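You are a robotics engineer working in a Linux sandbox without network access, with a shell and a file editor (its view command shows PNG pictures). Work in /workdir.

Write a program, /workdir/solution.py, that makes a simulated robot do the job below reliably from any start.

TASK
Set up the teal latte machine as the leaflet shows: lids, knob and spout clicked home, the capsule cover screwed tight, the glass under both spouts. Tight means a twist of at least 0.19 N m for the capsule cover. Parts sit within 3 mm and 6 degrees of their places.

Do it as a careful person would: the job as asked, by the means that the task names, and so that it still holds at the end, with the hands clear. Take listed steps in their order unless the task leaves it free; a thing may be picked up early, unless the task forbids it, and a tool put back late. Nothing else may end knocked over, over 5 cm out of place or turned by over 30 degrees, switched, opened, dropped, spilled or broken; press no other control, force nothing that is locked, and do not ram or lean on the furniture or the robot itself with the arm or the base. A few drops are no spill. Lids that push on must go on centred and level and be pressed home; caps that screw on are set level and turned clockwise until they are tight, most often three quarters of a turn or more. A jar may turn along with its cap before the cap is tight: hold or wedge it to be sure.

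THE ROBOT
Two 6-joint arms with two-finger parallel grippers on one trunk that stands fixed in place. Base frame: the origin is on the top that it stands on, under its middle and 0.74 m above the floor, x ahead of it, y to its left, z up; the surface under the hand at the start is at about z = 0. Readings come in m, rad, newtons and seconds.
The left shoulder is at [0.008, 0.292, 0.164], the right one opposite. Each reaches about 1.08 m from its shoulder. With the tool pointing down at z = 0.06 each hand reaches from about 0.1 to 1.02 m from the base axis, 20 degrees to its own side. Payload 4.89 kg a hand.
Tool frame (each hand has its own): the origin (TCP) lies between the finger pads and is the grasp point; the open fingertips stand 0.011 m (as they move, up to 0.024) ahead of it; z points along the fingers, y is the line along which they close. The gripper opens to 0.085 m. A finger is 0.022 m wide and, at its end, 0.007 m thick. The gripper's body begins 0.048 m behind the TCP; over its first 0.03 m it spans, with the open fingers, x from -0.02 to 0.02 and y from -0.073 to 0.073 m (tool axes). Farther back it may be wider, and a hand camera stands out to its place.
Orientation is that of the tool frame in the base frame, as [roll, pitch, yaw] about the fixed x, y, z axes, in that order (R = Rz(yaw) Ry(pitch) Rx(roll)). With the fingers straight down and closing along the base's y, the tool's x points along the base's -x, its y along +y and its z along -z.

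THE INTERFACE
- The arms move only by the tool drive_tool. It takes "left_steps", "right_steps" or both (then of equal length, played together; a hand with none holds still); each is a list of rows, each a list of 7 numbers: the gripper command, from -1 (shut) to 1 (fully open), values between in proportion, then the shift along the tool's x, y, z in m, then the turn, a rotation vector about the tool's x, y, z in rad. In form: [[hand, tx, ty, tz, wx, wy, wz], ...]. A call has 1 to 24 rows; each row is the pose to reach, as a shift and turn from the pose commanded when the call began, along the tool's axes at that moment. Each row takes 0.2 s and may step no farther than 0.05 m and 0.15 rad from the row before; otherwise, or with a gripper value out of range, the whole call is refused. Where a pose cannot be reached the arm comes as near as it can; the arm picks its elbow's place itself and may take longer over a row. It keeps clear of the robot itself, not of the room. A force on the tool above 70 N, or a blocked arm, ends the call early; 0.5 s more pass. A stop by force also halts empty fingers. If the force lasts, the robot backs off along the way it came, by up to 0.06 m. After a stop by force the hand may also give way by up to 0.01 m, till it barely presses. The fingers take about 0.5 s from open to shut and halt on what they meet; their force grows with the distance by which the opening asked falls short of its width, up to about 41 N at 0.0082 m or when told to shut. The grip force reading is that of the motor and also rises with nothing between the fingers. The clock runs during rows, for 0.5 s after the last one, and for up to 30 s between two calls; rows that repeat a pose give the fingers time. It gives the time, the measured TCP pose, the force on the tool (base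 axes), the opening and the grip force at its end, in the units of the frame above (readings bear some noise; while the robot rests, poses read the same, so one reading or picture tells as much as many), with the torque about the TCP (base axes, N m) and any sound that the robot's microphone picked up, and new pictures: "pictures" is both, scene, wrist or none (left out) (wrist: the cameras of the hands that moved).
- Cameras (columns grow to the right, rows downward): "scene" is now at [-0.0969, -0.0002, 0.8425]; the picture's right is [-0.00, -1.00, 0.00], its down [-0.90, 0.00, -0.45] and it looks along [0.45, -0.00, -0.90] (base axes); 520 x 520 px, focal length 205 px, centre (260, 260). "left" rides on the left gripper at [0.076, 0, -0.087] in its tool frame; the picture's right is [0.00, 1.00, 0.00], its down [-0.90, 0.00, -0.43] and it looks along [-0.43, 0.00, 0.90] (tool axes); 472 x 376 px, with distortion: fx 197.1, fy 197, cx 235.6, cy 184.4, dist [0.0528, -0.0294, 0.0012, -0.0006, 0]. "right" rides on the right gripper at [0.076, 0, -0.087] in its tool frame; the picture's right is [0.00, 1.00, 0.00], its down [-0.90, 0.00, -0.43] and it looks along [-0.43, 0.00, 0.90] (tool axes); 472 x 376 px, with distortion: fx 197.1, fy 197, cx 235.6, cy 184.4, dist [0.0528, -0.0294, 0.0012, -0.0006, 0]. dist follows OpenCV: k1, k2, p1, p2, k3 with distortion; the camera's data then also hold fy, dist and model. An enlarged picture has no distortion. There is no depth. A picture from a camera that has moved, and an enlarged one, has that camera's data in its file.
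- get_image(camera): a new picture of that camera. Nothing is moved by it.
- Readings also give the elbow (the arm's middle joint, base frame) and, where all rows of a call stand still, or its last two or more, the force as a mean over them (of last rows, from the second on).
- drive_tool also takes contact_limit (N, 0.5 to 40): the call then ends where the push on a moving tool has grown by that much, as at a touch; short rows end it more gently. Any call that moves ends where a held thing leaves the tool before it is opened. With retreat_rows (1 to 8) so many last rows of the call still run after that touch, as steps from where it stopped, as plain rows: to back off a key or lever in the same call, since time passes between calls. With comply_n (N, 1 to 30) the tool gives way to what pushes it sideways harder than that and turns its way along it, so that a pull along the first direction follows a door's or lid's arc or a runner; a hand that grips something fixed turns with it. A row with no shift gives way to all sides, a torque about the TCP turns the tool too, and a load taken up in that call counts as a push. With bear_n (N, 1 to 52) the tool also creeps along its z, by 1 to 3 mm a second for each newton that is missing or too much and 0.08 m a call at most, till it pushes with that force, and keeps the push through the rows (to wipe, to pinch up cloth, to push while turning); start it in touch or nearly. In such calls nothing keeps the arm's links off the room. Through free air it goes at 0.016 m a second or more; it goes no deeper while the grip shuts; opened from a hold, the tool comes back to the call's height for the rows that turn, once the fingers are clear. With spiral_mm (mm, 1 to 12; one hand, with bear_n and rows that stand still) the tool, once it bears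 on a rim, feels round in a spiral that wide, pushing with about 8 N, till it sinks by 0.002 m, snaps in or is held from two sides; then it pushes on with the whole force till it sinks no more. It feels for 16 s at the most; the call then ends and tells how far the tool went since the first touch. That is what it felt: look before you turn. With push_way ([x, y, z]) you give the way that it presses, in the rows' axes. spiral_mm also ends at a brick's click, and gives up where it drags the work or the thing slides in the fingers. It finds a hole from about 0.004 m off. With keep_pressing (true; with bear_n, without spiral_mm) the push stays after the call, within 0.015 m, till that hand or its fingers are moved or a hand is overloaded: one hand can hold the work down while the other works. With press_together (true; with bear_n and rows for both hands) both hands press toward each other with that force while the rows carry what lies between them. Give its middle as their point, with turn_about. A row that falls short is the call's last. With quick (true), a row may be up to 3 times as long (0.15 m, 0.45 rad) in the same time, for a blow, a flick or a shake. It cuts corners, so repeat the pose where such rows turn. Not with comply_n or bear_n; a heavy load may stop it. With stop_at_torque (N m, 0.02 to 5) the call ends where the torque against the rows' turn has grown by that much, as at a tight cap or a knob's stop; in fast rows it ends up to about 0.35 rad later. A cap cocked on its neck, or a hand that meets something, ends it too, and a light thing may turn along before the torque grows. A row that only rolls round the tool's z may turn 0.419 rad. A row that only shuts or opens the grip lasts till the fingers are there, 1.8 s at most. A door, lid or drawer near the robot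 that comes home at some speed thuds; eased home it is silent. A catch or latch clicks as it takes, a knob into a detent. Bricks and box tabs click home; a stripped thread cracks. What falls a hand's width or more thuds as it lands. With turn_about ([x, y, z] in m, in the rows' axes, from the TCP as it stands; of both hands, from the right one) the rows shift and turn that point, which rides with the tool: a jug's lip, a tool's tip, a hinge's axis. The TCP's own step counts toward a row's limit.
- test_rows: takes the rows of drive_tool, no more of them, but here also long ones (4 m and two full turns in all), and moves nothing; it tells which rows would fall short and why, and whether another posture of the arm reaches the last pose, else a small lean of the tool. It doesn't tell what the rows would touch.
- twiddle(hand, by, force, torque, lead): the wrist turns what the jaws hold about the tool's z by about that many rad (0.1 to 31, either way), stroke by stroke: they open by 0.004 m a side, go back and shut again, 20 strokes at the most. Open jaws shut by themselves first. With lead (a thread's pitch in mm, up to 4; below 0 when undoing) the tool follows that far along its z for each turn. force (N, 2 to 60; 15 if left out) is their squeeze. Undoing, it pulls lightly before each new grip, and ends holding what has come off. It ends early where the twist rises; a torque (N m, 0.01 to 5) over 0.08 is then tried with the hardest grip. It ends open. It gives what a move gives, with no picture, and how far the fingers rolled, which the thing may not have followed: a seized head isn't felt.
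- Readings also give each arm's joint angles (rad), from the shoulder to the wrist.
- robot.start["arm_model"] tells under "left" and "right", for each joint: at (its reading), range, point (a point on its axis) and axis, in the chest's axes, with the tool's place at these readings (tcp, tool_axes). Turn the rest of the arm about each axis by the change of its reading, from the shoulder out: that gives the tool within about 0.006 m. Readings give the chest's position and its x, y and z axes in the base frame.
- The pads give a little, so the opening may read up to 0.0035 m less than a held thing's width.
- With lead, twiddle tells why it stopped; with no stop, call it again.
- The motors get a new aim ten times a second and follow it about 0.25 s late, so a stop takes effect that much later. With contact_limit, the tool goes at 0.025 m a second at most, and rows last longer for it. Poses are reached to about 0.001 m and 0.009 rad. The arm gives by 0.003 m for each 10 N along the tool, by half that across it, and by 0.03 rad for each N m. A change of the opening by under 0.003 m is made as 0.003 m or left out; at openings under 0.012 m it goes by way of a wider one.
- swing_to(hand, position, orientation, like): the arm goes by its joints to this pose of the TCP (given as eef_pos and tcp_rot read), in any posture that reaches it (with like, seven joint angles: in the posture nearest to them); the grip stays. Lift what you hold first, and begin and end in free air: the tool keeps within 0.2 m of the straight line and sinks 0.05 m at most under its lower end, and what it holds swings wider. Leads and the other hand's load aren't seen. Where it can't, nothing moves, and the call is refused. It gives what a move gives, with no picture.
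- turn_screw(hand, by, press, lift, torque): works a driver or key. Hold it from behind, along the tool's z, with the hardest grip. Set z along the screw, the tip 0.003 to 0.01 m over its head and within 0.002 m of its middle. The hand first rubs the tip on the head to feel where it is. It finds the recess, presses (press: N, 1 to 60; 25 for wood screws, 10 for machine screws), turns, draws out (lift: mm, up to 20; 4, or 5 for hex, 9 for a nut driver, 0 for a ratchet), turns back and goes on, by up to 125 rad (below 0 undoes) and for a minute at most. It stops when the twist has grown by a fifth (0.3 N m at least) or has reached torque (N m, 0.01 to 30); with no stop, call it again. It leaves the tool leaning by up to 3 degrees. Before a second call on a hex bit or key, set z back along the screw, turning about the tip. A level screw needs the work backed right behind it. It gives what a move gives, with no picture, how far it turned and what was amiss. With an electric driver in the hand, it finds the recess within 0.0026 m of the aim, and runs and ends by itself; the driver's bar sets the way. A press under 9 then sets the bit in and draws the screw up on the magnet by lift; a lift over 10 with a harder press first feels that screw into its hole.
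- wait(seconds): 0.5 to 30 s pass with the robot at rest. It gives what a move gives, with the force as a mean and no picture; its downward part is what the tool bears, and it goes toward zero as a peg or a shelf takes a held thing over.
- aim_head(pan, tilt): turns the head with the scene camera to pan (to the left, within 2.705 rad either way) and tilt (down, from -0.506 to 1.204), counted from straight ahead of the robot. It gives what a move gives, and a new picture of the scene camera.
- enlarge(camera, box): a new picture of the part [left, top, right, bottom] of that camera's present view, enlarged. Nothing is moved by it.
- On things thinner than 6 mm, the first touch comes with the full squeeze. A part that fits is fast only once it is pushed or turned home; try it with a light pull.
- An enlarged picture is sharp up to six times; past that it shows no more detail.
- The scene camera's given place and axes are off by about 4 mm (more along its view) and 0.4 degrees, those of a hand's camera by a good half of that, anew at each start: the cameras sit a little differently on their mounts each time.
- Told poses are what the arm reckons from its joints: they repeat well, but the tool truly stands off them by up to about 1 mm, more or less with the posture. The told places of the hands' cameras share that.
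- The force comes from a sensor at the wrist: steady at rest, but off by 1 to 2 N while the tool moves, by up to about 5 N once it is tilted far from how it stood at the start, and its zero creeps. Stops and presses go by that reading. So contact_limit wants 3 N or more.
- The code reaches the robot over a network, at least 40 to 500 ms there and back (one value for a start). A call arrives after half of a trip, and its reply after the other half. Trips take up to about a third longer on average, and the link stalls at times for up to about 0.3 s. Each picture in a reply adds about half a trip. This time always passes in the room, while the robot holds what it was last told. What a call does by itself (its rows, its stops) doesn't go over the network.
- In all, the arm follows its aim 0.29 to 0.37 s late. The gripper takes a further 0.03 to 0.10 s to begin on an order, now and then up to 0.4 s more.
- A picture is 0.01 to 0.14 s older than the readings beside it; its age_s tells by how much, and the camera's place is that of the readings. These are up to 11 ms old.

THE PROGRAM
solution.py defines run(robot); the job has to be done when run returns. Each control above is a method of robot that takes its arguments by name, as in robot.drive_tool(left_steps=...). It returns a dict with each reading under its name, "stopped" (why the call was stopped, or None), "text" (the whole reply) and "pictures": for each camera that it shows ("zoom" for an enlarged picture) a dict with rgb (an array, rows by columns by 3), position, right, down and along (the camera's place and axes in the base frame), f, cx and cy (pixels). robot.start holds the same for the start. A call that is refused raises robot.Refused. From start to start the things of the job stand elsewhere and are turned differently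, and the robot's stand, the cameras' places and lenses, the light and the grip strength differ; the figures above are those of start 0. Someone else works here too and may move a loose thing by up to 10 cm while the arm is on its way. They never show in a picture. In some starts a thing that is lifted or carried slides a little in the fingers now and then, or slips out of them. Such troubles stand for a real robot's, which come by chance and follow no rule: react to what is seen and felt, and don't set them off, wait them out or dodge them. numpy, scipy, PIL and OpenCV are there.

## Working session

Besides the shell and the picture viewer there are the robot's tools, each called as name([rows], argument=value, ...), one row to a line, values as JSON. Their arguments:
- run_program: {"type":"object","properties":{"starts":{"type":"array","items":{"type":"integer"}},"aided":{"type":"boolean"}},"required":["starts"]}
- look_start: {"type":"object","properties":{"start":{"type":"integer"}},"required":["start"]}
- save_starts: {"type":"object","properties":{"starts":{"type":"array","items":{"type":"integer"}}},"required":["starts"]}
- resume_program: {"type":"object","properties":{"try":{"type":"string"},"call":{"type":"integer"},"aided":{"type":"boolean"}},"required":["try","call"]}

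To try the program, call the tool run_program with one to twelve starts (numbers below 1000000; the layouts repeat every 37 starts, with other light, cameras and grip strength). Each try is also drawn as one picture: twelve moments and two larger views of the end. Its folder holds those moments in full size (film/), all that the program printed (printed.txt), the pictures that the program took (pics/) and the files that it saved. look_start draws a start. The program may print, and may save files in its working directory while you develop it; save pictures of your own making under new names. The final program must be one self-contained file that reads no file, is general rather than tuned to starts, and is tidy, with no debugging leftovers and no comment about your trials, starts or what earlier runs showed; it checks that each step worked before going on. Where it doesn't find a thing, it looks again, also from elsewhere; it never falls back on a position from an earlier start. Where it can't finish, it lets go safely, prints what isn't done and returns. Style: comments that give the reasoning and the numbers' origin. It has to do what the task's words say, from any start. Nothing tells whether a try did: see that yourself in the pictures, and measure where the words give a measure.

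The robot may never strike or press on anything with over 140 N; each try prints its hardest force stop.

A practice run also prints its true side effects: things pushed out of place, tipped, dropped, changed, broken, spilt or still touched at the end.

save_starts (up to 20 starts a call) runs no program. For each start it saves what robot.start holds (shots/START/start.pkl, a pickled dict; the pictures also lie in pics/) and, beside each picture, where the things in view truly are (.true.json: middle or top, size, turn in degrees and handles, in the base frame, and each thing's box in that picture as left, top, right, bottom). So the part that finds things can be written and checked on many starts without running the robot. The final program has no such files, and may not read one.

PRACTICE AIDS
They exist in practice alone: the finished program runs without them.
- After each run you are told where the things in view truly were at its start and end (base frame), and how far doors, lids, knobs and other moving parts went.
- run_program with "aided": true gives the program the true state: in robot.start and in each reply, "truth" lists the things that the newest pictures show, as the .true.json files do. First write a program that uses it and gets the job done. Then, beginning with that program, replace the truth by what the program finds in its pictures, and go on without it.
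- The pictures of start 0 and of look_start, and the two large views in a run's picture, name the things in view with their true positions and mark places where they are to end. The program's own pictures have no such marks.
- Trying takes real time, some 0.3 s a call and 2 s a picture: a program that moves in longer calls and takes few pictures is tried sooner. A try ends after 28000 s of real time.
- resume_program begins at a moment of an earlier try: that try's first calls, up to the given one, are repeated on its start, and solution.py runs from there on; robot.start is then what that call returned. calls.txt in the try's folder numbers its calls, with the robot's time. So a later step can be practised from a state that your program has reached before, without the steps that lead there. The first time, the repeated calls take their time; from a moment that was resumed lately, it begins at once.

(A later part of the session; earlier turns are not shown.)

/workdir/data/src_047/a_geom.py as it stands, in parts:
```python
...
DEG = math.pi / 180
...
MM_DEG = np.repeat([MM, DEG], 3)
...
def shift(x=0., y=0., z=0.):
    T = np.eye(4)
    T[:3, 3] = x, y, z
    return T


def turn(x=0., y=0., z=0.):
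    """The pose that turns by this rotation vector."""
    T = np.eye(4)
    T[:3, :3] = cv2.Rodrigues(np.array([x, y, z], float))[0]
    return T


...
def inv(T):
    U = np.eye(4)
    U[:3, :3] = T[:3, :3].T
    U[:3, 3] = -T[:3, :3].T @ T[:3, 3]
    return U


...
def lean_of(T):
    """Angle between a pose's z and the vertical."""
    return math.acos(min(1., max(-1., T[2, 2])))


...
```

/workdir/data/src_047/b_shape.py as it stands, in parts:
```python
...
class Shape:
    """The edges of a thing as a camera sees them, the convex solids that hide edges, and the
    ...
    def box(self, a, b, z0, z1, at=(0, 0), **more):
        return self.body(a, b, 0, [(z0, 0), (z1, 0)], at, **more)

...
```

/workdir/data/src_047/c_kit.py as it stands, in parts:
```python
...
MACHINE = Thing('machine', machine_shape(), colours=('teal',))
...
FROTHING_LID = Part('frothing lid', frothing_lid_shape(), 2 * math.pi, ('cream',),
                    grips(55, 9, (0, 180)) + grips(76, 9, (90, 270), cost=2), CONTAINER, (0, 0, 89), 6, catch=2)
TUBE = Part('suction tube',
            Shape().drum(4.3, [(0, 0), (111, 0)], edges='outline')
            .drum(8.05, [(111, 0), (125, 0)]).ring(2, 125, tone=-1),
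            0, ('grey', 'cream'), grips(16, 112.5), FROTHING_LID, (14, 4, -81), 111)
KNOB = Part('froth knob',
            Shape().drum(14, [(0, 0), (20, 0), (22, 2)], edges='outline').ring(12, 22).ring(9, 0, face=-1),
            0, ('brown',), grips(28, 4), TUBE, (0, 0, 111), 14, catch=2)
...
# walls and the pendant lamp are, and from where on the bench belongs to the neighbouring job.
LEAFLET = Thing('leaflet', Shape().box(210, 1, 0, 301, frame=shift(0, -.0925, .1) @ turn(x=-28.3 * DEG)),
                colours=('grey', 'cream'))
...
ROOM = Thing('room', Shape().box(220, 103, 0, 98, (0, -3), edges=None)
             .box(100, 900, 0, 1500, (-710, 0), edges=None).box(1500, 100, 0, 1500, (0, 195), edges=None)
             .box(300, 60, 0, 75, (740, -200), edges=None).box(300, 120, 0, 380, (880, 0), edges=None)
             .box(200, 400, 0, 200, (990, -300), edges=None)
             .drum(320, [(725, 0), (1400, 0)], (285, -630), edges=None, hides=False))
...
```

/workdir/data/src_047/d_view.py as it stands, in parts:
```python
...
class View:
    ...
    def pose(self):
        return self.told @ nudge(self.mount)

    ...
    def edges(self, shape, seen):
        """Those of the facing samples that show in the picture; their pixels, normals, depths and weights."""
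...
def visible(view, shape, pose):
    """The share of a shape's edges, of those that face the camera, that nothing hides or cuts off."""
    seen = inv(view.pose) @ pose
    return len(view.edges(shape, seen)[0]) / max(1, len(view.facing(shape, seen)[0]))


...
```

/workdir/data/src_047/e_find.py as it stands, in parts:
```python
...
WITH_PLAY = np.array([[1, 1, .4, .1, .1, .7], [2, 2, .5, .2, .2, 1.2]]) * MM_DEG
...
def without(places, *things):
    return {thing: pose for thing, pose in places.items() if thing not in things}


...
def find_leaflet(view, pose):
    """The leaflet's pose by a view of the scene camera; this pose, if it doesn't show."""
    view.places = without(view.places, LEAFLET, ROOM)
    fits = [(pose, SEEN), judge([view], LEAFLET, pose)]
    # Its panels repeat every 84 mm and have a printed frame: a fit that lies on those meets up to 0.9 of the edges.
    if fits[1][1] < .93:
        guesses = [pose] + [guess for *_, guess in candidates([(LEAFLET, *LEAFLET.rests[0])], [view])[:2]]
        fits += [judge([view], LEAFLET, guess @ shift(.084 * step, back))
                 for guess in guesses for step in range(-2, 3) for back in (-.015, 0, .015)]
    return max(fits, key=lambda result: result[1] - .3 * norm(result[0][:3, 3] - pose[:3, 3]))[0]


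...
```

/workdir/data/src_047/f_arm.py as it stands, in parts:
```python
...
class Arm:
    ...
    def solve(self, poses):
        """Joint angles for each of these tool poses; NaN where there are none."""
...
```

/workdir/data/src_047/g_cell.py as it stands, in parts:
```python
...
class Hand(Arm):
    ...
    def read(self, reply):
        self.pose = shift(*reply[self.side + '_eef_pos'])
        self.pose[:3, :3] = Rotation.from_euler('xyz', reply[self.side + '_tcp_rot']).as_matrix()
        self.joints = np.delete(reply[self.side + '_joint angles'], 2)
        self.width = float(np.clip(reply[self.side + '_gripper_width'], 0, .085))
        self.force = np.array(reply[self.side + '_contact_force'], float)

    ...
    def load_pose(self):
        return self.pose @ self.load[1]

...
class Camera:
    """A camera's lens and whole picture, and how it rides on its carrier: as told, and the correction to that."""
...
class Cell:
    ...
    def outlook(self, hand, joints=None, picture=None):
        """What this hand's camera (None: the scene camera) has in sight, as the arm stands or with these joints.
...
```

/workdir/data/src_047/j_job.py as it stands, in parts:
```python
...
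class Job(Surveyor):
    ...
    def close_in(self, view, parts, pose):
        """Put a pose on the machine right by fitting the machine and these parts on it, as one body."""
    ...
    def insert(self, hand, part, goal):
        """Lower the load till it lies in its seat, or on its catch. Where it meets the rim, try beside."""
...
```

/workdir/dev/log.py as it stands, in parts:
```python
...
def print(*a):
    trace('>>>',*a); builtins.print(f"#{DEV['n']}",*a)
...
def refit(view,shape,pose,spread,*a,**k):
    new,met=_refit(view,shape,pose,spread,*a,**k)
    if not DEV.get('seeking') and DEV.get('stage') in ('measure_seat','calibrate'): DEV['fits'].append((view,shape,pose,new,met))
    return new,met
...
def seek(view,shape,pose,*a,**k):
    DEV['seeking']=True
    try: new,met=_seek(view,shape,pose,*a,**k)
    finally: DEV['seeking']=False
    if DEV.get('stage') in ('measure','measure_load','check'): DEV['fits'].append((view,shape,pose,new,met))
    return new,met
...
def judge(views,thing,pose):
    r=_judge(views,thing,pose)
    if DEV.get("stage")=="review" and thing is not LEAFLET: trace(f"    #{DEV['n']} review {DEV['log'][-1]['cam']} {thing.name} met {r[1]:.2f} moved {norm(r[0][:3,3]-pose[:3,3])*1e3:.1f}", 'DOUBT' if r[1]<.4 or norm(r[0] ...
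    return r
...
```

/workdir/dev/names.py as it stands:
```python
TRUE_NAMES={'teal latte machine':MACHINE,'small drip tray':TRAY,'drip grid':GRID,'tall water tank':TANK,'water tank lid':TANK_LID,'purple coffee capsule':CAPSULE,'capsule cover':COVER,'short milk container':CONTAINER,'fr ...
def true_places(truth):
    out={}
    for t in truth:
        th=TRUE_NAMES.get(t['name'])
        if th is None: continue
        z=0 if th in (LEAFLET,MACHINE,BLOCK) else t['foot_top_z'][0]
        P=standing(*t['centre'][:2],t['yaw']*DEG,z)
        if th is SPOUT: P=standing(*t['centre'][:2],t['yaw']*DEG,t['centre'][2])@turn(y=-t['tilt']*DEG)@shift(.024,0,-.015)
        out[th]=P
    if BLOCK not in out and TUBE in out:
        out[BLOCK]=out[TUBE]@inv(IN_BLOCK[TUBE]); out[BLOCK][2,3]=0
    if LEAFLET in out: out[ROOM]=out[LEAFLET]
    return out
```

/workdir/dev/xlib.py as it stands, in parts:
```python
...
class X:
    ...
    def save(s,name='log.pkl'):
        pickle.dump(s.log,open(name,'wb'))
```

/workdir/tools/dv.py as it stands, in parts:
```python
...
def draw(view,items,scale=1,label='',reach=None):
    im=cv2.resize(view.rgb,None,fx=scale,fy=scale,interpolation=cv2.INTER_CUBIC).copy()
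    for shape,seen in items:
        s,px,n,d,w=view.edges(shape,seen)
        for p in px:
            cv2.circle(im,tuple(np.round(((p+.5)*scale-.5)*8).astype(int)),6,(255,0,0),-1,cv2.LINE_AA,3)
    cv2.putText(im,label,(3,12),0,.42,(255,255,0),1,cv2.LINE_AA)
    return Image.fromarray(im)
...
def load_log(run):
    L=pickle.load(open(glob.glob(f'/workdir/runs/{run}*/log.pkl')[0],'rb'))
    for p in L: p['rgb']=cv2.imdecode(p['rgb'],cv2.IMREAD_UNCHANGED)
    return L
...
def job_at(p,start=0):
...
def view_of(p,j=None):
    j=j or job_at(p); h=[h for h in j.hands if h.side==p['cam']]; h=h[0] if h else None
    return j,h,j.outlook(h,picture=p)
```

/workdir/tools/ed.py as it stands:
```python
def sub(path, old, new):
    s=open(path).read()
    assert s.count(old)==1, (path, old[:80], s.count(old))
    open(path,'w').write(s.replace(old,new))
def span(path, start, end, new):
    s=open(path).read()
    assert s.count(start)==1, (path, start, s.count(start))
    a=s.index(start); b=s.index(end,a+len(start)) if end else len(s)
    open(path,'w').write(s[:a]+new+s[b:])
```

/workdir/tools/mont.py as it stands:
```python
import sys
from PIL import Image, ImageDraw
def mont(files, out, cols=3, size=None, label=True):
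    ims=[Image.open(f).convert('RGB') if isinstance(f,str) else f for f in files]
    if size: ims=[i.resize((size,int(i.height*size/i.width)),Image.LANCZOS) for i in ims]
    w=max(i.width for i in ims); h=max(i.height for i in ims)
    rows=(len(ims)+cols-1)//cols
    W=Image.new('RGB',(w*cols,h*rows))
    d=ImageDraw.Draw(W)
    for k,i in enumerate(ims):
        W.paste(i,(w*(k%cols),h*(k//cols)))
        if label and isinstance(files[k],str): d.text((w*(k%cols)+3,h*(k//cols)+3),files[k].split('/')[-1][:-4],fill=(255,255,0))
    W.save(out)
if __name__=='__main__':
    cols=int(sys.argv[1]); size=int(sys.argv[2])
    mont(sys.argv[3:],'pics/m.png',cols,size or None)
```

```bash
cd /workdir && cat > dev/t108.py <<'EOF'
# leaflet fits on logged scene pictures
exec(open('/workdir/tools/dv.py').read())
import time
def new_find(view,pose):
    view.places = without(view.places, LEAFLET, ROOM)
    def tried(guesses): return [judge([view], LEAFLET, guess @ shift(y=back)) for guess in guesses for back in (-.015, 0, .015)]
    return tried([pose])
runs=sorted(os.path.basename(os.path.dirname(p)) for p in glob.glob('/workdir/runs/*/log.pkl'))[int(sys.argv[1])::int(sys.argv[2])]
out=[]
for r in runs:
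    L=load_log(r)
    for k,p in enumerate(L):
        if p['cam']!='scene' or p['kind']!='zoom' or p['stage'] not in('review','get_bearings') or 'leaflet' not in p['truth']: continue
        nxt=L[k+1] if k+1<len(L) else None
        if p['stage']=='review' and nxt and nxt['stage']=='review' and nxt['n']==p['n']+1: continue
        if 'leaflet' not in p['places'] or not np.any(p.get('scene_mount',0)): continue
        j,h,v=view_of(p); T=true_places(p['truth'].values())[LEAFLET]
        if visible(v,LEAFLET.shape,T)<.55: continue
        for name,start in (('true',T),('false',shift(.013,.004)@T)):
            F=new_find(v,start)
            out.append((r,p['n'],name,[((f[0][0,3]-T[0,3])*1e3,(f[0][1,3]-T[1,3])*1e3,f[1]) for f in F]))
pickle.dump(out,open(f'/tmp/t108_{sys.argv[1]}.pkl','wb'))
print(len(out))
EOF
(timeout 560 python3 dev/t108.py 0 4 & timeout 560 python3 dev/t108.py 2 4; wait); python3 - <<'EOF'
import pickle,numpy as np
O=pickle.load(open('/tmp/t108_0.pkl','rb'))+pickle.load(open('/tmp/t108_2.pkl','rb'))
for pref in (0,2,4,6):
  for nm in('true','false'):
    E=np.array([max(F,key=lambda f:f[2]-pref*f[0]*1e-3) for r,n,name,F in O if name==nm])
    print(pref,nm,len(E),'within4',np.mean(np.abs(E[:,0]+1.4)<4).round(3),'behind',np.mean(E[:,0]>4).round(3),'front',np.mean(E[:,0]<-6).round(3),'met of right',np.percentile(E[np.abs(E[:,0]+1.4)<4,2],[5,25,50]).round(2))
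EOF
```

```text
Traceback (most recent call last):
  File "/workdir/dev/t108.py", line 11, in <module>
    L=load_log(r)
  File "<string>", line 20, in load_log
cv2.error: OpenCV(4.12.0) /io/opencv/modules/imgcodecs/src/loadsave.cpp:1268: error: (-215:Assertion failed) buf.checkVector(1, CV_8U) > 0 in function 'imdecode_'

Traceback (most recent call last):
  File "/workdir/dev/t108.py", line 11, in <module>
    L=load_log(r)
  File "<string>", line 20, in load_log
cv2.error: OpenCV(4.12.0) /io/opencv/modules/imgcodecs/src/loadsave.cpp:1268: error: (-215:Assertion failed) buf.checkVector(1, CV_8U) > 0 in function 'imdecode_'

Traceback (most recent call last):
  File "<stdin>", line 2, in <module>
FileNotFoundError: [Errno 2] No such file or directory: '/tmp/t108_0.pkl'
```

```bash
cd /workdir && ls runs/*/log.pkl | cut -d/ -f2 | tr '\n' ' '; sed -i "s/runs=sorted(os.path.basename(os.path.dirname(p)) for p in glob.glob('\/workdir\/runs\/\*\/log.pkl'))/runs=sorted(os.path.basename(os.path.dirname(p)) for p in glob.glob('\/workdir\/runs\/0[2-9]*\/log.pkl'))[::-1]/" dev/t108.py && (timeout 560 python3 dev/t108.py 0 4 & timeout 560 python3 dev/t108.py 1 4; wait); cat > /tmp/ev.py <<'EOF'
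import pickle,numpy as np
O=pickle.load(open('/tmp/t108_0.pkl','rb'))+pickle.load(open('/tmp/t108_1.pkl','rb'))
for pref in (0,2,4,6):
  for nm in('true','false'):
    E=np.array([max(F,key=lambda f:f[2]-pref*f[0]*1e-3) for r,n,name,F in O if name==nm])
    print(pref,nm,len(E),'within4',np.mean(np.abs(E[:,0]+1.4)<4).round(3),'behind',np.mean(E[:,0]>4).round(3),'front',np.mean(E[:,0]<-6).round(3),'met of right',np.percentile(E[np.abs(E[:,0]+1.4)<4,2],[5,25,50]).round(2))
EOF
python3 /tmp/ev.py
```

```text
003_start5 004_start5 005_start6 006_start9 007_start9 008_start2 008_start6 008_start9 009_start37 009_start38 009_start39 009_start40 009_start42 009_start43 009_start44 009_start47 012_start37 012_start41 012_start45 014_start75 014_start76 014_start77 014_start79 015_start111 015_start112 018_start224 019_start228 020_start229 020_start230 020_start233 021_start18 022_start22 023_start22 028_start304 028_start308 034_start314 039_start24 041_start24 042_start24 049_start1131 049_start1141 50
60
0 true 55 within4 0.382 behind 0.618 front 0.0 met of right [0.88 0.99 0.99]
0 false 55 within4 0.055 behind 0.945 front 0.0 met of right [0.88 0.9  0.92]
2 true 55 within4 0.473 behind 0.364 front 0.164 met of right [0.77 0.9  0.99]
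2 false 55 within4 0.182 behind 0.818 front 0.0 met of right [0.85 0.85 0.85]
4 true 55 within4 0.382 behind 0.364 front 0.255 met of right [0.88 0.99 0.99]
4 false 55 within4 0.364 behind 0.618 front 0.0 met of right [0.84 0.84 0.85]
6 true 55 within4 0.382 behind 0.345 front 0.273 met of right [0.88 0.99 0.99]
6 false 55 within4 0.364 behind 0.618 front 0.0 met of right [0.84 0.84 0.85]
```

```bash
cd /workdir && python3 - <<'EOF'
import pickle,numpy as np
O=pickle.load(open('/tmp/t108_0.pkl','rb'))+pickle.load(open('/tmp/t108_1.pkl','rb'))
seen=set()
for r,n,name,F in O:
    if (r,name) in seen: continue
    seen.add((r,name)); print(r,n,name,np.round(F,2).tolist())
EOF
cat > dev/t109.py <<'EOF'
exec(open('/workdir/tools/dv.py').read())
ims=[]
for r,n in (('049_start1141',175),('049_start1131',25)):
    p=[p for p in load_log(r) if p['n']==n][0]
    j,h,v=view_of(p); T=true_places(p['truth'].values())[LEAFLET]; v.places=without(v.places,LEAFLET,ROOM)
    ims.append(draw(v,[(LEAFLET.shape,inv(v.pose)@T)],2,r))
W=Image.new('RGB',(2080,1040)); W.paste(ims[0],(0,0)); W.paste(ims[1],(1040,0)); W.crop((0,150,2080,900)).save('/tmp/a.png')
EOF
python3 dev/t109.py
```

```text
049_start1141 27 true [[-8.54, -0.04, 0.72], [7.26, 2.52, 0.9], [-1.8, 0.28, 0.99]]
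049_start1141 27 false [[7.21, 2.52, 0.9], [12.18, 2.91, 0.92], [15.94, 3.25, 0.91]]
039_start24 29 true [[-8.61, -0.79, 0.84], [-0.89, 0.68, 0.99], [13.74, 3.64, 0.88]]
039_start24 29 false [[9.04, 3.37, 0.84], [-0.81, 0.69, 0.99], [19.13, 3.92, 0.43]]
049_start1131 25 true [[-7.14, -0.11, 0.74], [1.75, 0.06, 0.77], [10.38, 2.57, 0.77]]
049_start1131 25 false [[1.73, 0.08, 0.77], [14.0, 3.23, 0.87], [20.11, 5.21, 0.41]]
```

View /tmp/a.png

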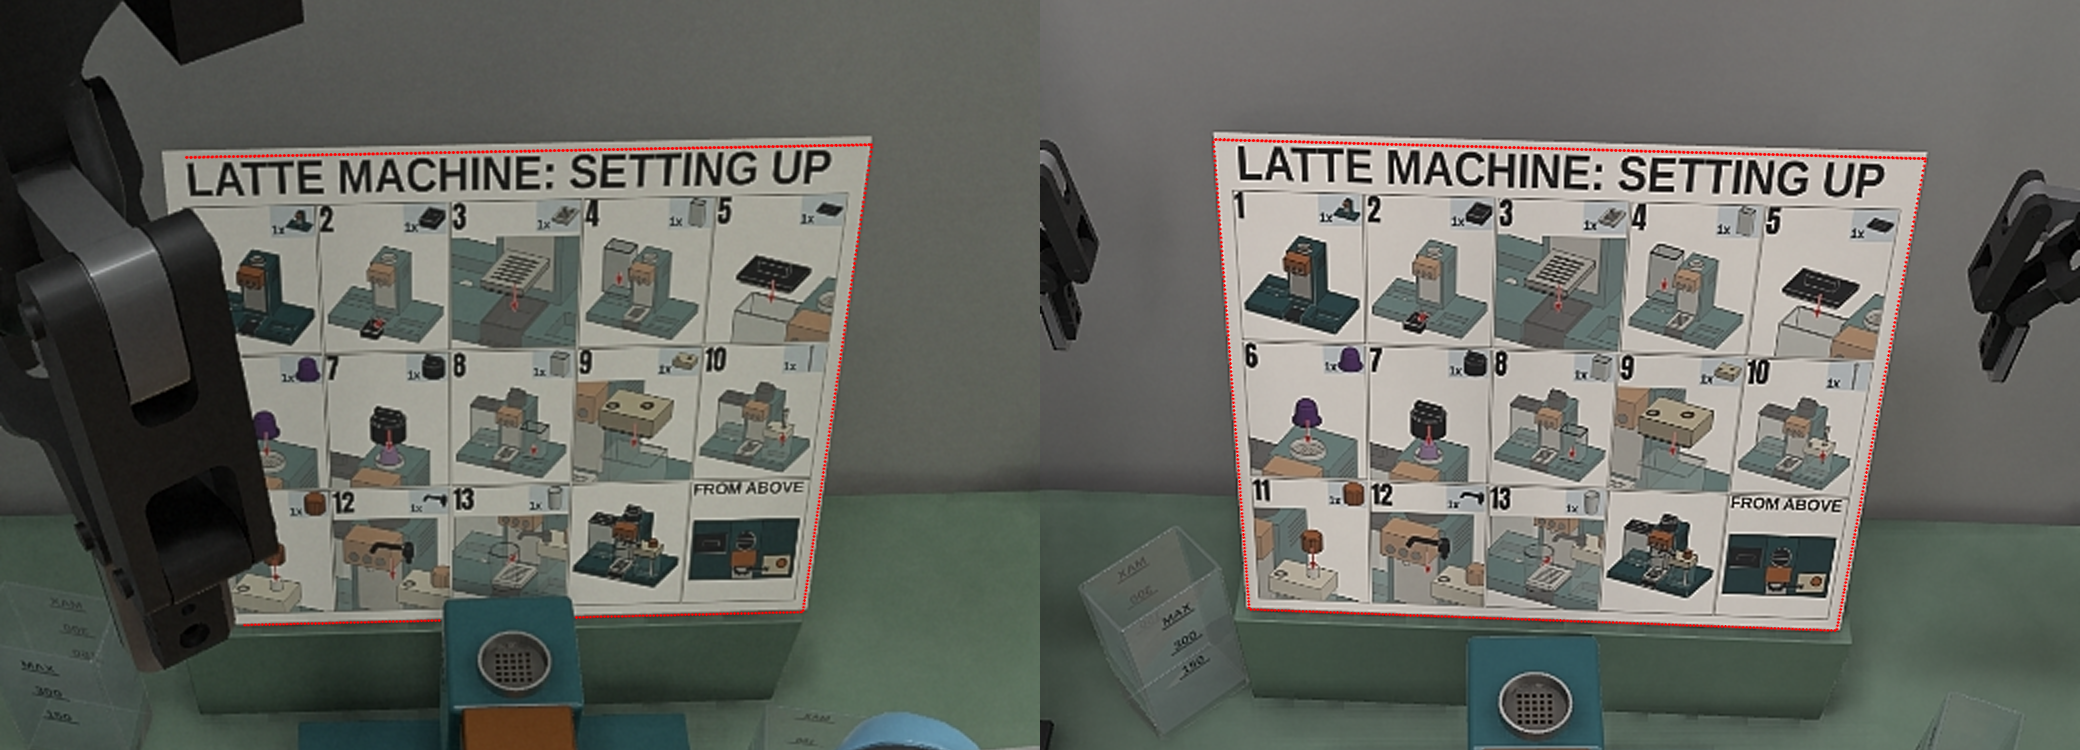

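```bash
cd /workdir && cat > dev/t110.py <<'EOF'
exec(open('/workdir/tools/dv.py').read())
V=[]
for r in ('049_start1141','049_start1131','039_start24','034_start314','028_start304','028_start308','022_start22','021_start18','020_start229'):
    L=load_log(r); c=0
    for p in L:
        if p['kind']!='zoom' or 'leaflet' not in p['truth'] or not np.any(p.get('scene_mount',0)): continue
        j,h,v=view_of(p); T=true_places(p['truth'].values())[LEAFLET]; v.places=without(v.places,LEAFLET,ROOM)
        if visible(v,LEAFLET.shape,T)>.85 and c<2: V.append((r,p['n'],p['cam'],v,T)); c+=1
    print(r,c,L[-1]['truth'].get('leaflet'))
for r,n,cam,v,T in V:
    F=T@shift(0,-.0925,.1)@turn(x=-28.3*DEG)
    res=[]
    for H in (297,299,301,303,305,307):
        sh=Shape().box(210,1,0,H)
        P,met=refit(v,sh,F,np.array([3,3,3,1,.1,.5])*MM_DEG,(6,5,3,2,1.2,1))
        d=inv(T)@P; res.append((H,round(met,2),(d[:3,3]*1e3).round(1).tolist(),round(lean_of(P)/DEG,1)))
    print(r,n,cam); [print('   ',x) for x in res[1:5]]
EOF
python3 dev/t110.py | cut -c1-260 | head -60; grep -n "LEAFLET" dev/names.py
```

```text
049_start1141 2 {'name': 'leaflet', 'centre': [0.573, -0.081, 0.233], 'size': [0.42, 0.193, 0.265], 'yaw': -90.0, 'tilt': 0, 'foot_top_z': [0.1, 0.365]}
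049_start1131 2 {'name': 'leaflet', 'centre': [0.574, -0.02, 0.233], 'size': [0.42, 0.193, 0.265], 'yaw': -90.0, 'tilt': 0, 'foot_top_z': [0.1, 0.365]}
039_start24 2 {'name': 'leaflet', 'centre': [0.622, -0.07, 0.233], 'size': [0.42, 0.193, 0.265], 'yaw': -91.0, 'tilt': 0, 'foot_top_z': [0.1, 0.365]}
1:TRUE_NAMES={'teal latte machine':MACHINE,'small drip tray':TRAY,'drip grid':GRID,'tall water tank':TANK,'water tank lid':TANK_LID,'purple coffee capsule':CAPSULE,'capsule cover':COVER,'short milk container':CONTAINER,'frothing lid':FROTHING_LID,'suction tube':TUBE,'froth knob':KNOB,'milk spout':SPOUT,'latte glass':GLASS,'drying block':BLOCK,'leaflet':LEAFLET}
7:        z=0 if th in (LEAFLET,MACHINE,BLOCK) else t['foot_top_z'][0]
13:    if LEAFLET in out: out[ROOM]=out[LEAFLET]Traceback (most recent call last):
  File "/workdir/dev/t110.py", line 9, in <module>
    print(r,c,L[-1]['truth'].get('leaflet'))
              ~^^^^
IndexError: list index out of range
```

```bash
cd /workdir && sed -i "s/    print(r,c,L\[-1\].*/    print(r,c)/" dev/t110.py && python3 dev/t110.py | cut -c1-260 | head -60
```

```text
049_start1141 2
049_start1131 2
039_start24 2
034_start314 0
028_start304 2
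028_start308 2
022_start22 0
021_start18 1
020_start229 0
049_start1141 27 scene
    (299, 0.87, [0.1, -91.0, 99.3], 26.4)
    (301, 0.84, [0.3, -88.7, 96.3], 25.4)
    (303, 0.97, [0.1, -94.5, 103.9], 28.2)
    (305, 0.93, [0.2, -92.0, 100.6], 27.0)
049_start1141 51 scene
    (299, 0.87, [0.2, -91.0, 99.3], 26.4)
    (301, 0.83, [0.3, -88.6, 96.3], 25.4)
    (303, 0.97, [0.1, -94.5, 103.9], 28.2)
    (305, 0.93, [0.2, -92.0, 100.7], 27.0)
049_start1131 25 scene
    (299, 0.84, [-0.2, -90.1, 97.8], 27.0)
    (301, 0.8, [-0.2, -87.4, 94.4], 26.1)
    (303, 0.96, [-0.1, -94.0, 102.8], 28.4)
    (305, 0.9, [-0.2, -91.1, 99.2], 27.4)
049_start1131 104 scene
    (299, 0.86, [-0.5, -90.4, 98.3], 26.8)
    (301, 0.82, [-0.7, -87.8, 94.9], 25.9)
    (303, 0.96, [-0.2, -94.2, 103.1], 28.3)
    (305, 0.91, [-0.5, -91.4, 99.5], 27.2)
039_start24 29 scene
    (299, 0.82, [-0.3, -89.2, 96.9], 26.4)
    (301, 0.99, [-0.9, -96.3, 105.5], 29.8)
    (303, 0.96, [-0.7, -93.3, 101.7], 28.3)
    (305, 0.88, [-1.2, -89.7, 97.5], 27.6)
039_start24 54 scene
    (299, 0.81, [-1.1, -88.6, 96.1], 27.0)
    (301, 0.99, [-0.9, -96.3, 105.5], 29.8)
    (303, 0.96, [-1.0, -93.2, 101.6], 28.6)
    (305, 0.89, [-1.1, -89.8, 97.6], 27.5)
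028_start304 26 scene
    (299, 0.81, [-0.6, -90.3, 98.6], 27.2)
    (301, 0.78, [-0.6, -87.9, 95.3], 26.3)
    (303, 0.95, [-0.4, -94.2, 104.1], 28.6)
    (305, 0.89, [-0.5, -91.7, 100.6], 27.7)
028_start304 168 scene
    (299, 0.82, [-0.6, -90.3, 98.6], 27.2)
    (301, 0.78, [-0.6, -87.9, 95.3], 26.3)
    (303, 0.95, [-0.4, -94.2, 104.1], 28.6)
    (305, 0.89, [-0.5, -91.7, 100.6], 27.7)
028_start308 26 scene
    (299, 0.85, [-0.5, -91.2, 98.3], 26.5)
    (301, 0.99, [-0.2, -97.6, 106.5], 29.8)
    (303, 0.96, [-0.4, -95.0, 103.1], 28.3)
    (305, 0.92, [-0.5, -92.4, 99.8], 27.1)
028_start308 51 scene
    (299, 0.86, [-0.6, -91.4, 98.4], 26.5)
    (301, 0.99, [-0.3, -97.7, 106.5], 29.8)
    (303, 0.97, [-0.5, -95.2, 103.2], 28.4)
    (305, 0.93, [-0.7, -92.5, 99.8], 27.1)
021_start18 47 scene
```

```bash
cd /workdir && python3 - <<'EOF'
import sys; sys.path.insert(0,'tools')
from ed import sub
sub('src/c_kit.py',"box(210, 1, 0, 301, frame=shift(0, -.0925, .1) @","box(210, 1, 0, 303, frame=shift(0, -.094, .103) @")
EOF
sed -i "s/\[::-1\]\[int/[::-1][:12][int/" dev/t108.py; (timeout 560 python3 dev/t108.py 0 2 & timeout 560 python3 dev/t108.py 1 2; wait); python3 /tmp/ev.py; python3 - <<'EOF'
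import pickle,numpy as np
O=pickle.load(open('/tmp/t108_0.pkl','rb'))+pickle.load(open('/tmp/t108_1.pkl','rb'))
seen=set()
for r,n,name,F in O:
    if (r,name) in seen: continue
    seen.add((r,name)); print(r,n,name,np.round(F,2).tolist())
W=[f for r,n,name,F in O for f in F if abs(f[0])>5]
print('met of wrong',np.percentile([f[2] for f in W],[50,90,99,100]))
EOF
```

```text
64
76
0 true 70 within4 1.0 behind 0.0 front 0.0 met of right [0.94 0.96 0.96]
0 false 70 within4 1.0 behind 0.0 front 0.0 met of right [0.94 0.96 0.96]
2 true 70 within4 1.0 behind 0.0 front 0.0 met of right [0.94 0.96 0.96]
2 false 70 within4 1.0 behind 0.0 front 0.0 met of right [0.94 0.96 0.96]
4 true 70 within4 1.0 behind 0.0 front 0.0 met of right [0.94 0.96 0.96]
4 false 70 within4 1.0 behind 0.0 front 0.0 met of right [0.94 0.96 0.96]
6 true 70 within4 0.914 behind 0.0 front 0.086 met of right [0.94 0.95 0.96]
6 false 70 within4 1.0 behind 0.0 front 0.0 met of right [0.94 0.96 0.96]
049_start1141 27 true [[-7.51, -0.36, 0.87], [-0.59, 0.21, 0.97], [-0.42, 0.23, 0.97]]
049_start1141 27 false [[-0.61, 0.22, 0.97], [13.26, 2.82, 0.9], [27.64, 4.14, 0.36]]
042_start24 29 true [[-7.34, -0.38, 0.84], [0.32, 0.7, 0.96], [0.53, 0.72, 0.96]]
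042_start24 29 false [[0.3, 0.7, 0.96], [14.9, 3.57, 0.85], [29.93, 4.71, 0.38]]
039_start24 29 true [[-7.18, -0.56, 0.83], [0.59, 0.54, 0.96], [0.82, 0.58, 0.96]]
039_start24 29 false [[0.57, 0.55, 0.96], [15.15, 3.41, 0.85], [28.65, 4.77, 0.35]]
028_start308 26 true [[-6.27, 0.11, 0.85], [-0.96, -0.06, 0.97], [-0.79, -0.07, 0.96]]
028_start308 26 false [[-0.98, -0.05, 0.97], [-0.82, -0.06, 0.96], [26.76, 7.99, 0.27]]
049_start1131 25 true [[-5.49, -0.8, 0.85], [0.25, -0.08, 0.96], [13.47, 3.37, 0.86]]
049_start1131 25 false [[0.24, -0.08, 0.96], [15.49, 4.25, 0.81], [27.08, 5.38, 0.38]]
041_start24 29 true [[-7.29, -0.98, 0.83], [0.44, 0.11, 0.96], [0.67, 0.14, 0.96]]
041_start24 29 false [[0.42, 0.11, 0.96], [15.03, 2.97, 0.85], [30.04, 4.09, 0.38]]
028_start304 26 true [[-4.67, 0.36, 0.83], [0.39, 0.43, 0.95], [0.49, 0.44, 0.95]]
028_start304 26 false [[0.38, 0.44, 0.95], [0.48, 0.44, 0.95], [27.81, 5.74, 0.36]]
met of wrong [0.84712338 0.9028387  0.92699646 0.9386457 ]
```

```bash
cd /workdir && python3 - <<'EOF'
import sys; sys.path.insert(0,'tools')
from ed import sub
sub('src/e_find.py',"a fit that lies on those meets up to 0.9 of the edges.\n    if fits[1][1] < .93:","a fit that lies on those meets up to 0.93 of the edges.\n    if fits[1][1] < .94:")
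EOF
cat > dev/t111.py <<'EOF'
exec(open('/workdir/tools/dv.py').read())
L=load_log('049_start1141'); p=dict([p for p in L if p['n']==455][0])
def pic(n):
    d=json.load(open(f'runs/047_start1141/pics/{n}_zoom.json')); d['rgb']=np.array(Image.open(f'runs/047_start1141/pics/{n}_zoom.png').convert('RGB')); return d
import json
ims=[]
for q in (p,pic(534)):
    j=job_at(p); h=j.hands[1]; h.pose=Camera(q,np.eye(4)).on_carrier@inv(h.camera.on_carrier); h.joints=h.solve(h.pose)[0]
    print('tool',h.pose[:3,3]*1e3,'load',h.load_pose[:3,3]*1e3)
    v=j.outlook(h,picture=q); host=j.places[TUBE]; T=true_places(p['truth'].values())[TUBE]
    for k in range(4):
        a=j.close_in(v,j.seated,host)
        b,met=seek(v,TUBE.shape,a,WITH_PLAY,a@KNOB.seat,doubt=.25)
        print('known',(host-T)[:3,3]*1e3,'whole',((a-host)@KNOB.seat)[:3,3]*1e3,'closer',((b-a)@KNOB.seat)[:3,3]*1e3,round(met,2),'visible',visible(v,TUBE.shape,a),len(v.edges(TUBE.shape,inv(v.pose)@a)[0]))
    ims.append(draw(v,[(t.shape,inv(v.pose)@a@inv(host)@j.places[t]) for t in (MACHINE,*j.seated)],2))
W=Image.new('RGB',(1888,752)); W.paste(ims[0],(0,0)); W.paste(ims[1],(944,0)); W.save('/tmp/a.png')
EOF
python3 dev/t111.py; grep -n "def seat_of" -A22 src/h_plan.py; grep -n "^TUBE\|^KNOB" -A9 src/c_kit.py | head -50
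```

```text
tool [ 322.82 -178.3   211.  ] load [ 316.97 -180.04  180.9 ]
known [-0.55 -1.18  0.9 ] whole [-1.09  1.28 -0.14] closer [0.28 0.01 0.01] 0.46 visible 0.059322033898305086 7
known [-0.55 -1.18  0.9 ] whole [-1.09  1.28 -0.14] closer [0.28 0.01 0.01] 0.46 visible 0.059322033898305086 7
known [-0.55 -1.18  0.9 ] whole [-1.09  1.28 -0.14] closer [0.28 0.01 0.01] 0.46 visible 0.059322033898305086 7
known [-0.55 -1.18  0.9 ] whole [-1.09  1.28 -0.14] closer [0.28 0.01 0.01] 0.46 visible 0.059322033898305086 7
tool [ 323.35 -178.24  210.44] load [ 317.43 -180.24  180.37]
known [-0.55 -1.18  0.9 ] whole [-0.89 -0.21 -0.08] closer [-3.19 -0.53 -1.06] 0.92 visible 0.06837606837606838 8
known [-0.55 -1.18  0.9 ] whole [-0.89 -0.21 -0.08] closer [-2.49 -0.25  0.99] 0.88 visible 0.06837606837606838 8
known [-0.55 -1.18  0.9 ] whole [-0.89 -0.21 -0.08] closer [-3.43 -0.54  0.21] 0.92 visible 0.06837606837606838 8
known [-0.55 -1.18  0.9 ] whole [-0.89 -0.21 -0.08] closer [-3.08 -0.64 -1.27] 0.92 visible 0.06837606837606838 8
39:    def seat_of(self, part, host=None):
40-        """Where the hand lets go of a part, by its host's place or by this pose of the host."""
41-        seat = (self.places[part.host] if host is None else host) @ part.seat
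42-        return seat @ shift(y=-TRAY_OUT) if part is TRAY else seat
43-
44-    def hover(self, part, pose, tool):
45-        """The tool above its grip on a part, with the fingertips 35 mm higher than the part."""
46-        tool = pose @ tool
47-        tip = apply(tool, (0, 0, fingertip(.085)))
48-        # Next to an arm's foot the hand comes in from the side, under the collar.
49-        outward = min(((tip - hand.foot) * (1, 1, 0) for hand in self.hands), key=norm)
50-        way = UP + unit(outward) * np.clip((.15 - norm(outward)) / .015, 0, 3)
51-        # The way runs along the pads, which stand aslant on a part that leans.
52-        way -= way @ tool[:3, 1] * tool[:3, 1]
53-        return shift(*way * (part.shape.heights(pose)[1] + .035 - tip[2]) / max(way[2], .5)) @ tool
54-
55-    def way_in(self, part, goal):
56-        """A part's poses on its way to a goal: where it is looked at, just before it enters, and there."""
57-        def off(front, height):
58-            return shift(*self.places.get(MACHINE, goal)[:3, :3] @ (0, -front, height)) @ goal
59-
60-        if on_bench(part, goal):
61-            return [raised(goal, .04), raised(goal, 4 * MM), goal]
247:TUBE = Part('suction tube',
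248-            Shape().drum(4.3, [(0, 0), (111, 0)], edges='outline')
249-            .drum(8.05, [(111, 0), (125, 0)]).ring(2, 125, tone=-1),
250-            0, ('grey', 'cream'), grips(16, 112.5), FROTHING_LID, (14, 4, -81), 111)
251:KNOB = Part('froth knob',
252-            Shape().drum(14, [(0, 0), (20, 0), (22, 2)], edges='outline').ring(12, 22).ring(9, 0, face=-1),
253-            0, ('brown',), grips(28, 4), TUBE, (0, 0, 111), 14, catch=2)
254-SPOUT = Part('milk spout',
255-             Shape().drum(4.3, [(0, 0), (12, 0)], edges='outline')
256-             .drum(7.9, [(12, 0), (28.2, 0), (30, 1.8)], edges='outline').ring(6.1, 30)
257-             .rod(4, (0, 0, 20.5), (-46, 0, 17), edges='outline').rod(4, (-46, 0, 17), (-53, 0, 4), edges='outline'),
258-             2 * math.pi, ('grey',), grips(16, 14.5, (0, 180)), FROTHING_LID, (-26, -13, 18), 12, catch=2)
259-GLASS = Part('glass',
260-             Shape(clear=True).drum(27.75, [(0, 5.4), (76.3, 0)], edges='outline')
--
283:TUBE.may_fall([(0, 88.1, 0)], slanted(16, 118.4, tilts=(60,), up=-2) + slanted(16, 117, tilts=(90,))
284-              + [grip for height in (30, 60, 90) for grip in slanted(8.6, height, tilts=(90,))])
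285:KNOB.may_fall([(0, 90, 0), (0, 180, 0)], slanted(28, 11) + endwise(22, (0, 11), 3))
286-# From its head the spout is brought onto its side, by way of a stand with the arm up from which it rolls over.
287-SPOUT.may_fall([(90, 0, 4.3), (-90, 0, -4.3), (0, 98, 0), (0, 192, 0)],
288-               by_the_nozzle() + slanted(15.8, 21, tilts=(45, 140, 180)) + endwise(30, (0, 15), 5, (0, 25, -25))
289-               + endwise(8, (-27, 18.5), 4.5, (0, 25, -25)))
290-GLASS.may_fall([(0, 86, 0), (0, 180, 0)], slanted(52.5, 50, tilts=(45, 90)) + slanted(48, 24, tilts=(135, 180))
291-               + endwise(76, (0, 38), 3))
292-
293-# The tube and the spout are stuck in a wooden block, at these places; the spout sags in its hole.
294-BLOCK = Thing('drying block', Shape().box(40, 20, 0, 36, (22.5, 0)).box(22.5, 20, 0, 26, (-40, 0)), colours=('brown',))
--
296:TUBE.rests = SPOUT.rests = []
297-
298-# The leaflet (A3) leans back by 28 degrees. Where it stands at first tells where its riser, the bench's
299-# walls and the pendant lamp are, and from where on the bench belongs to the neighbouring job.
300-LEAFLET = Thing('leaflet', Shape().box(210, 1, 0, 303, frame=shift(0, -.094, .103) @ turn(x=-28.3 * DEG)),
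301-                colours=('grey', 'cream'))
302-LEAFLET.rests = [(np.eye(4), (-120 * DEG, -60 * DEG))]
303-ROOM = Thing('room', Shape().box(220, 103, 0, 98, (0, -3), edges=None)
304-             .box(100, 900, 0, 1500, (-710, 0), edges=None).box(1500, 100, 0, 1500, (0, 195), edges=None)
305-             .box(300, 60, 0, 75, (740, -200), edges=None).box(300, 120, 0, 380, (880, 0), edges=None)
```

View /tmp/a.png

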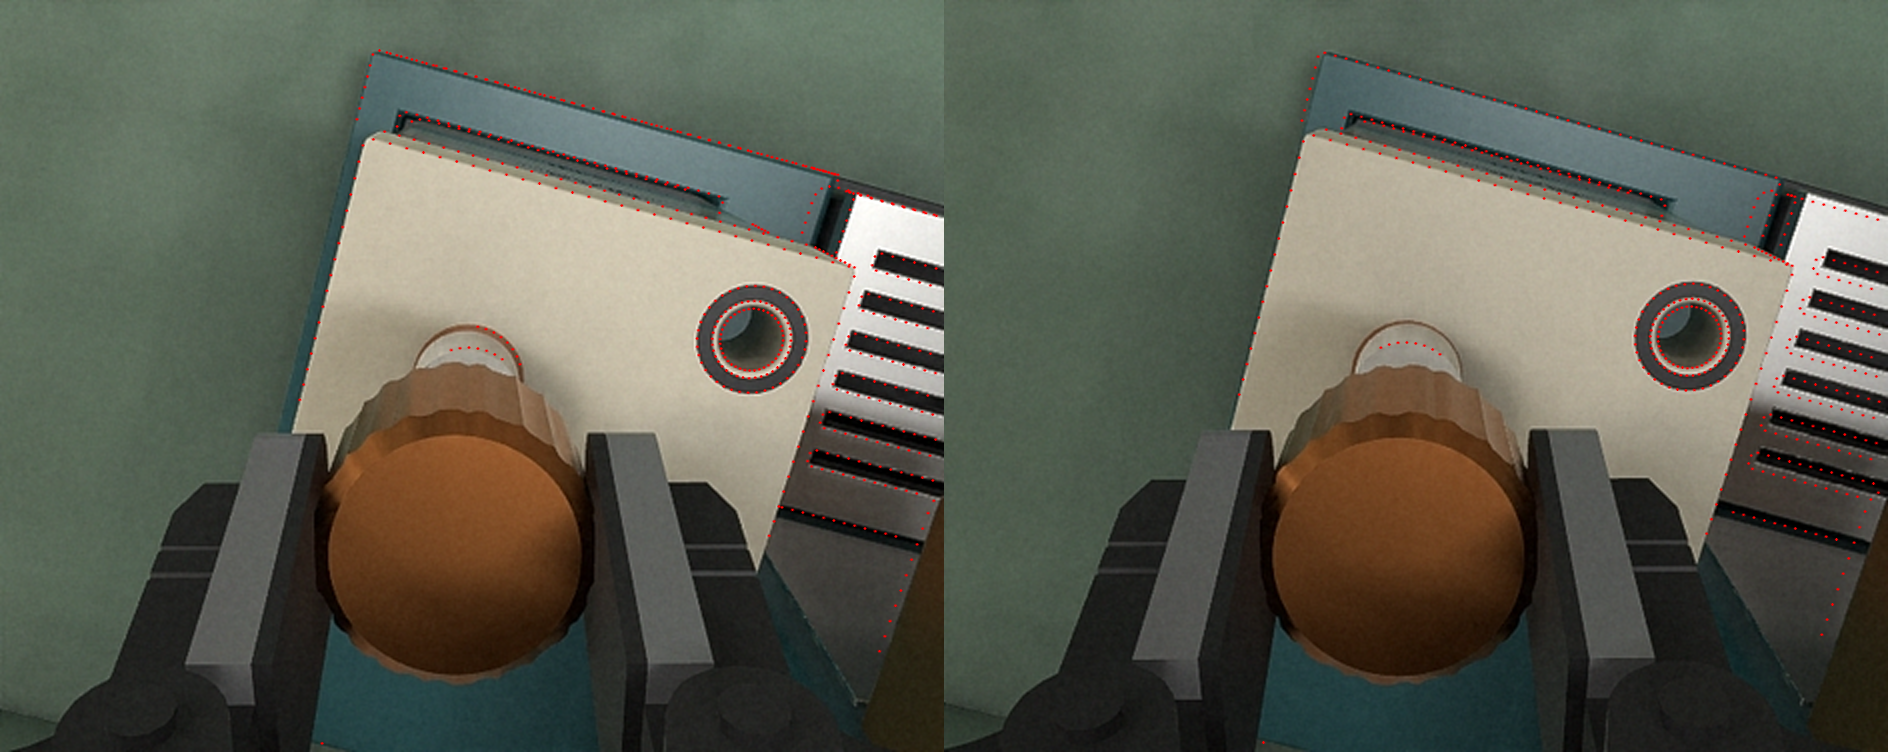

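```bash
cd /workdir && cat > dev/t112.py <<'EOF'
exec(open('/workdir/tools/dv.py').read())
runs=sorted(os.path.basename(os.path.dirname(p)) for p in glob.glob('/workdir/runs/*/log.pkl'))[::-1]
vis=collections.defaultdict(list)
for r in runs:
    try: L=pickle.load(open(f'runs/{r}/log.pkl','rb'))
    except Exception as e: continue
    for p in L:
        if p.get('stage')!='measure_seat' or 'hands' not in p or 'seated' not in p: continue
        if p['rgb'].ndim<3: p['rgb']=cv2.imdecode(p['rgb'],cv2.IMREAD_UNCHANGED)
        try: j,h,v=view_of(p)
        except Exception as e: continue
        if not h.load: continue
        part=h.load[0]; host=j.places[part.host]
        vis[part.name].append((visible(v,part.host.shape,host),len(v.edges(part.host.shape,inv(v.pose)@host)[0])))
        if part is not KNOB: continue
        TP=true_places(p['truth'].values())
        try: a=j.close_in(v,j.seated,host)
        except Trouble: continue
        b,met=seek(v,TUBE.shape,a,WITH_PLAY,a@KNOB.seat,doubt=.25)
        lid=a@inv(host)@j.places[FROTHING_LID]
        c,met2=seek(v,FROTHING_LID.shape,lid,WITH_PLAY,a@KNOB.seat,doubt=.25); c=c@TUBE.seat
        d,met3=refit(v,TUBE.shape,c,WITH_PLAY[0]/2,(1.2,1,.8,.8),c@KNOB.seat)
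        if TUBE not in TP: continue
        e=(h.load_pose-TP[KNOB])[:2,3]+TP[TUBE][:2,3]
        f=lambda P:((P@KNOB.seat)[:2,3]-e)*1e3
        print(r,p['n'],'vis %.2f'%vis[part.name][-1][0],'whole',f(a),'tube',f(b),'%.2f'%met,'lid',f(c),'%.2f'%met2,'lid+tube',f(d),'%.2f'%met3)
for k,x in vis.items(): print(k,len(x),np.percentile(x,[0,10,50],axis=0).T.tolist())
EOF
python3 dev/t112.py | cut -c1-200
```

```text
Traceback (most recent call last):
  File "/workdir/dev/t112.py", line 3, in <module>
    vis=collections.defaultdict(list)
        ^^^^^^^^^^^
NameError: name 'collections' is not defined. Did you forget to import 'collections'?
```

```bash
cd /workdir && sed -i '1a import collections' dev/t112.py && python3 dev/t112.py | cut -c1-200
```

```text
049_start1141 455 vis 0.05 whole [-1.54  0.18] tube [-1.26  0.18] 0.43 lid [-1.55  0.14] 0.94 lid+tube [-1.51  0.14] 0.38
049_start1131 440 vis 0.04 whole [-0.86  0.22] tube [-0.6   0.45] 0.00 lid [-0.69 -0.38] 0.72 lid+tube [-0.69 -0.37] 0.14
020_start233 211 vis 0.37 whole [ 0.22 -0.8 ] tube [-0.19 -0.22] 0.84 lid [ 0.13 -0.91] 0.95 lid+tube [-0.12 -0.51] 0.75
020_start230 210 vis 0.06 whole [-1.24  0.7 ] tube [-1.31  0.59] 0.58 lid [-1.39  0.42] 0.93 lid+tube [-1.26  0.51] 0.77
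020_start229 198 vis 0.00 whole [-0.57  1.49] tube [-0.68  1.47] 0.19 lid [-1.2   0.91] 0.71 lid+tube [-1.17  0.91] 0.32
019_start228 225 vis 0.34 whole [0.66 0.14] tube [0.42 0.11] 0.83 lid [0.55 0.14] 0.95 lid+tube [0.44 0.13] 0.82
018_start224 209 vis 0.33 whole [ 0.9  -0.04] tube [0.68 0.17] 0.63 lid [ 0.87 -0.03] 0.90 lid+tube [0.71 0.14] 0.62
015_start111 274 vis 0.37 whole [-0.42 -1.2 ] tube [-0.3  -0.51] 0.81 lid [-0.44 -1.2 ] 0.93 lid+tube [-0.49 -0.86] 0.69
014_start79 342 vis 0.34 whole [ 0.53 -0.28] tube [ 0.94 -0.34] 0.82 lid [ 0.41 -0.22] 0.93 lid+tube [ 0.68 -0.21] 0.80
014_start77 330 vis 0.37 whole [-0.82  0.77] tube [-0.41  0.12] 0.60 lid [-1.    0.11] 0.81 lid+tube [-0.78 -0.04] 0.56
014_start76 359 vis 0.31 whole [-0.42 -0.95] tube [-0.8  -0.51] 0.63 lid [-0.45 -0.96] 0.87 lid+tube [-0.66 -0.65] 0.58
014_start75 346 vis 0.32 whole [-0.89 -0.77] tube [-0.8  -0.44] 0.56 lid [-0.43 -0.22] 0.86 lid+tube [-0.37 -0.13] 0.65
009_start44 385 vis 0.37 whole [-1.28 -0.59] tube [-0.71 -0.6 ] 0.82 lid [-1.32 -0.56] 0.93 lid+tube [-1.08 -0.74] 0.73
009_start43 398 vis 0.30 whole [-1.33  0.7 ] tube [-0.97  0.01] 0.87 lid [-1.46  0.83] 0.95 lid+tube [-1.47  0.74] 0.52
009_start42 309 vis 0.37 whole [0.31 0.56] tube [ 0.16 -0.33] 0.78 lid [0.18 0.56] 0.90 lid+tube [0.19 0.49] 0.38
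009_start40 298 vis 0.34 whole [-0.02  0.76] tube [0.44 0.75] 0.73 lid [-0.06  0.64] 0.93 lid+tube [0.16 0.61] 0.66
009_start39 437 vis 0.33 whole [-0.18 -0.39] tube [-0.22 -0.03] 0.72 lid [-0.3 -0.4] 0.92 lid+tube [-0.35 -0.18] 0.70
008_start9 312 vis 0.52 whole [0.3  0.85] tube [0.58 0.15] 0.80 lid [0.16 0.77] 0.91 lid+tube [0.43 0.22] 0.78
008_start6 327 vis 0.44 whole [-0.32  0.26] tube [0.59 0.53] 0.80 lid [-0.22  0.23] 0.97 lid+tube [-0.24  0.22] 0.38
008_start2 364 vis 0.30 whole [ 0.28 -1.31] tube [-0.12 -0.81] 0.50 lid [ 0.15 -1.16] 0.90 lid+tube [ 0.06 -1.04] 0.40
drip tray 18 [[0.08934010152284264, 0.09300202839756593, 0.10045839820100329], [88.0, 91.7, 99.0]]
drip grid 18 [[0.4199288256227758, 0.4391459074733096, 0.478494623655914], [118.0, 123.4, 133.5]]
water tank 16 [[0.31955922865013775, 0.3379598780940729, 0.3570714502829738], [232.0, 295.5, 364.0]]
tank lid 16 [[0.19879518072289157, 0.21865942028985508, 0.2686591103507271], [66.0, 74.5, 90.0]]
capsule 18 [[0.27284105131414266, 0.30987751032616434, 0.3353717995834865], [218.0, 256.8, 303.0]]
capsule cover 17 [[0.2067714631197098, 0.21129621380846325, 0.2411504424778761], [171.0, 176.6, 218.0]]
milk container 21 [[0.2323943661971831, 0.2369047619047619, 0.2584704743465634], [198.0, 204.0, 265.0]]
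frothing lid 21 [[0.2874617737003058, 0.2991202346041056, 0.3203592814371258], [94.0, 102.0, 107.0]]
suction tube 21 [[0.7923497267759563, 0.8966346153846154, 0.9495192307692307], [290.0, 330.0, 395.0]]
froth knob 20 [[0.0, 0.05007305669199299, 0.3349357841404501], [0.0, 5.9, 69.0]]
milk spout 17 [[0.19689119170984457, 0.2077720207253886, 0.6040609137055838], [76.0, 80.2, 238.0]]
glass 12 [[0.7398373983739838, 0.8794943820224719, 0.8820224719101124], [273.0, 313.0, 314.0]]
```

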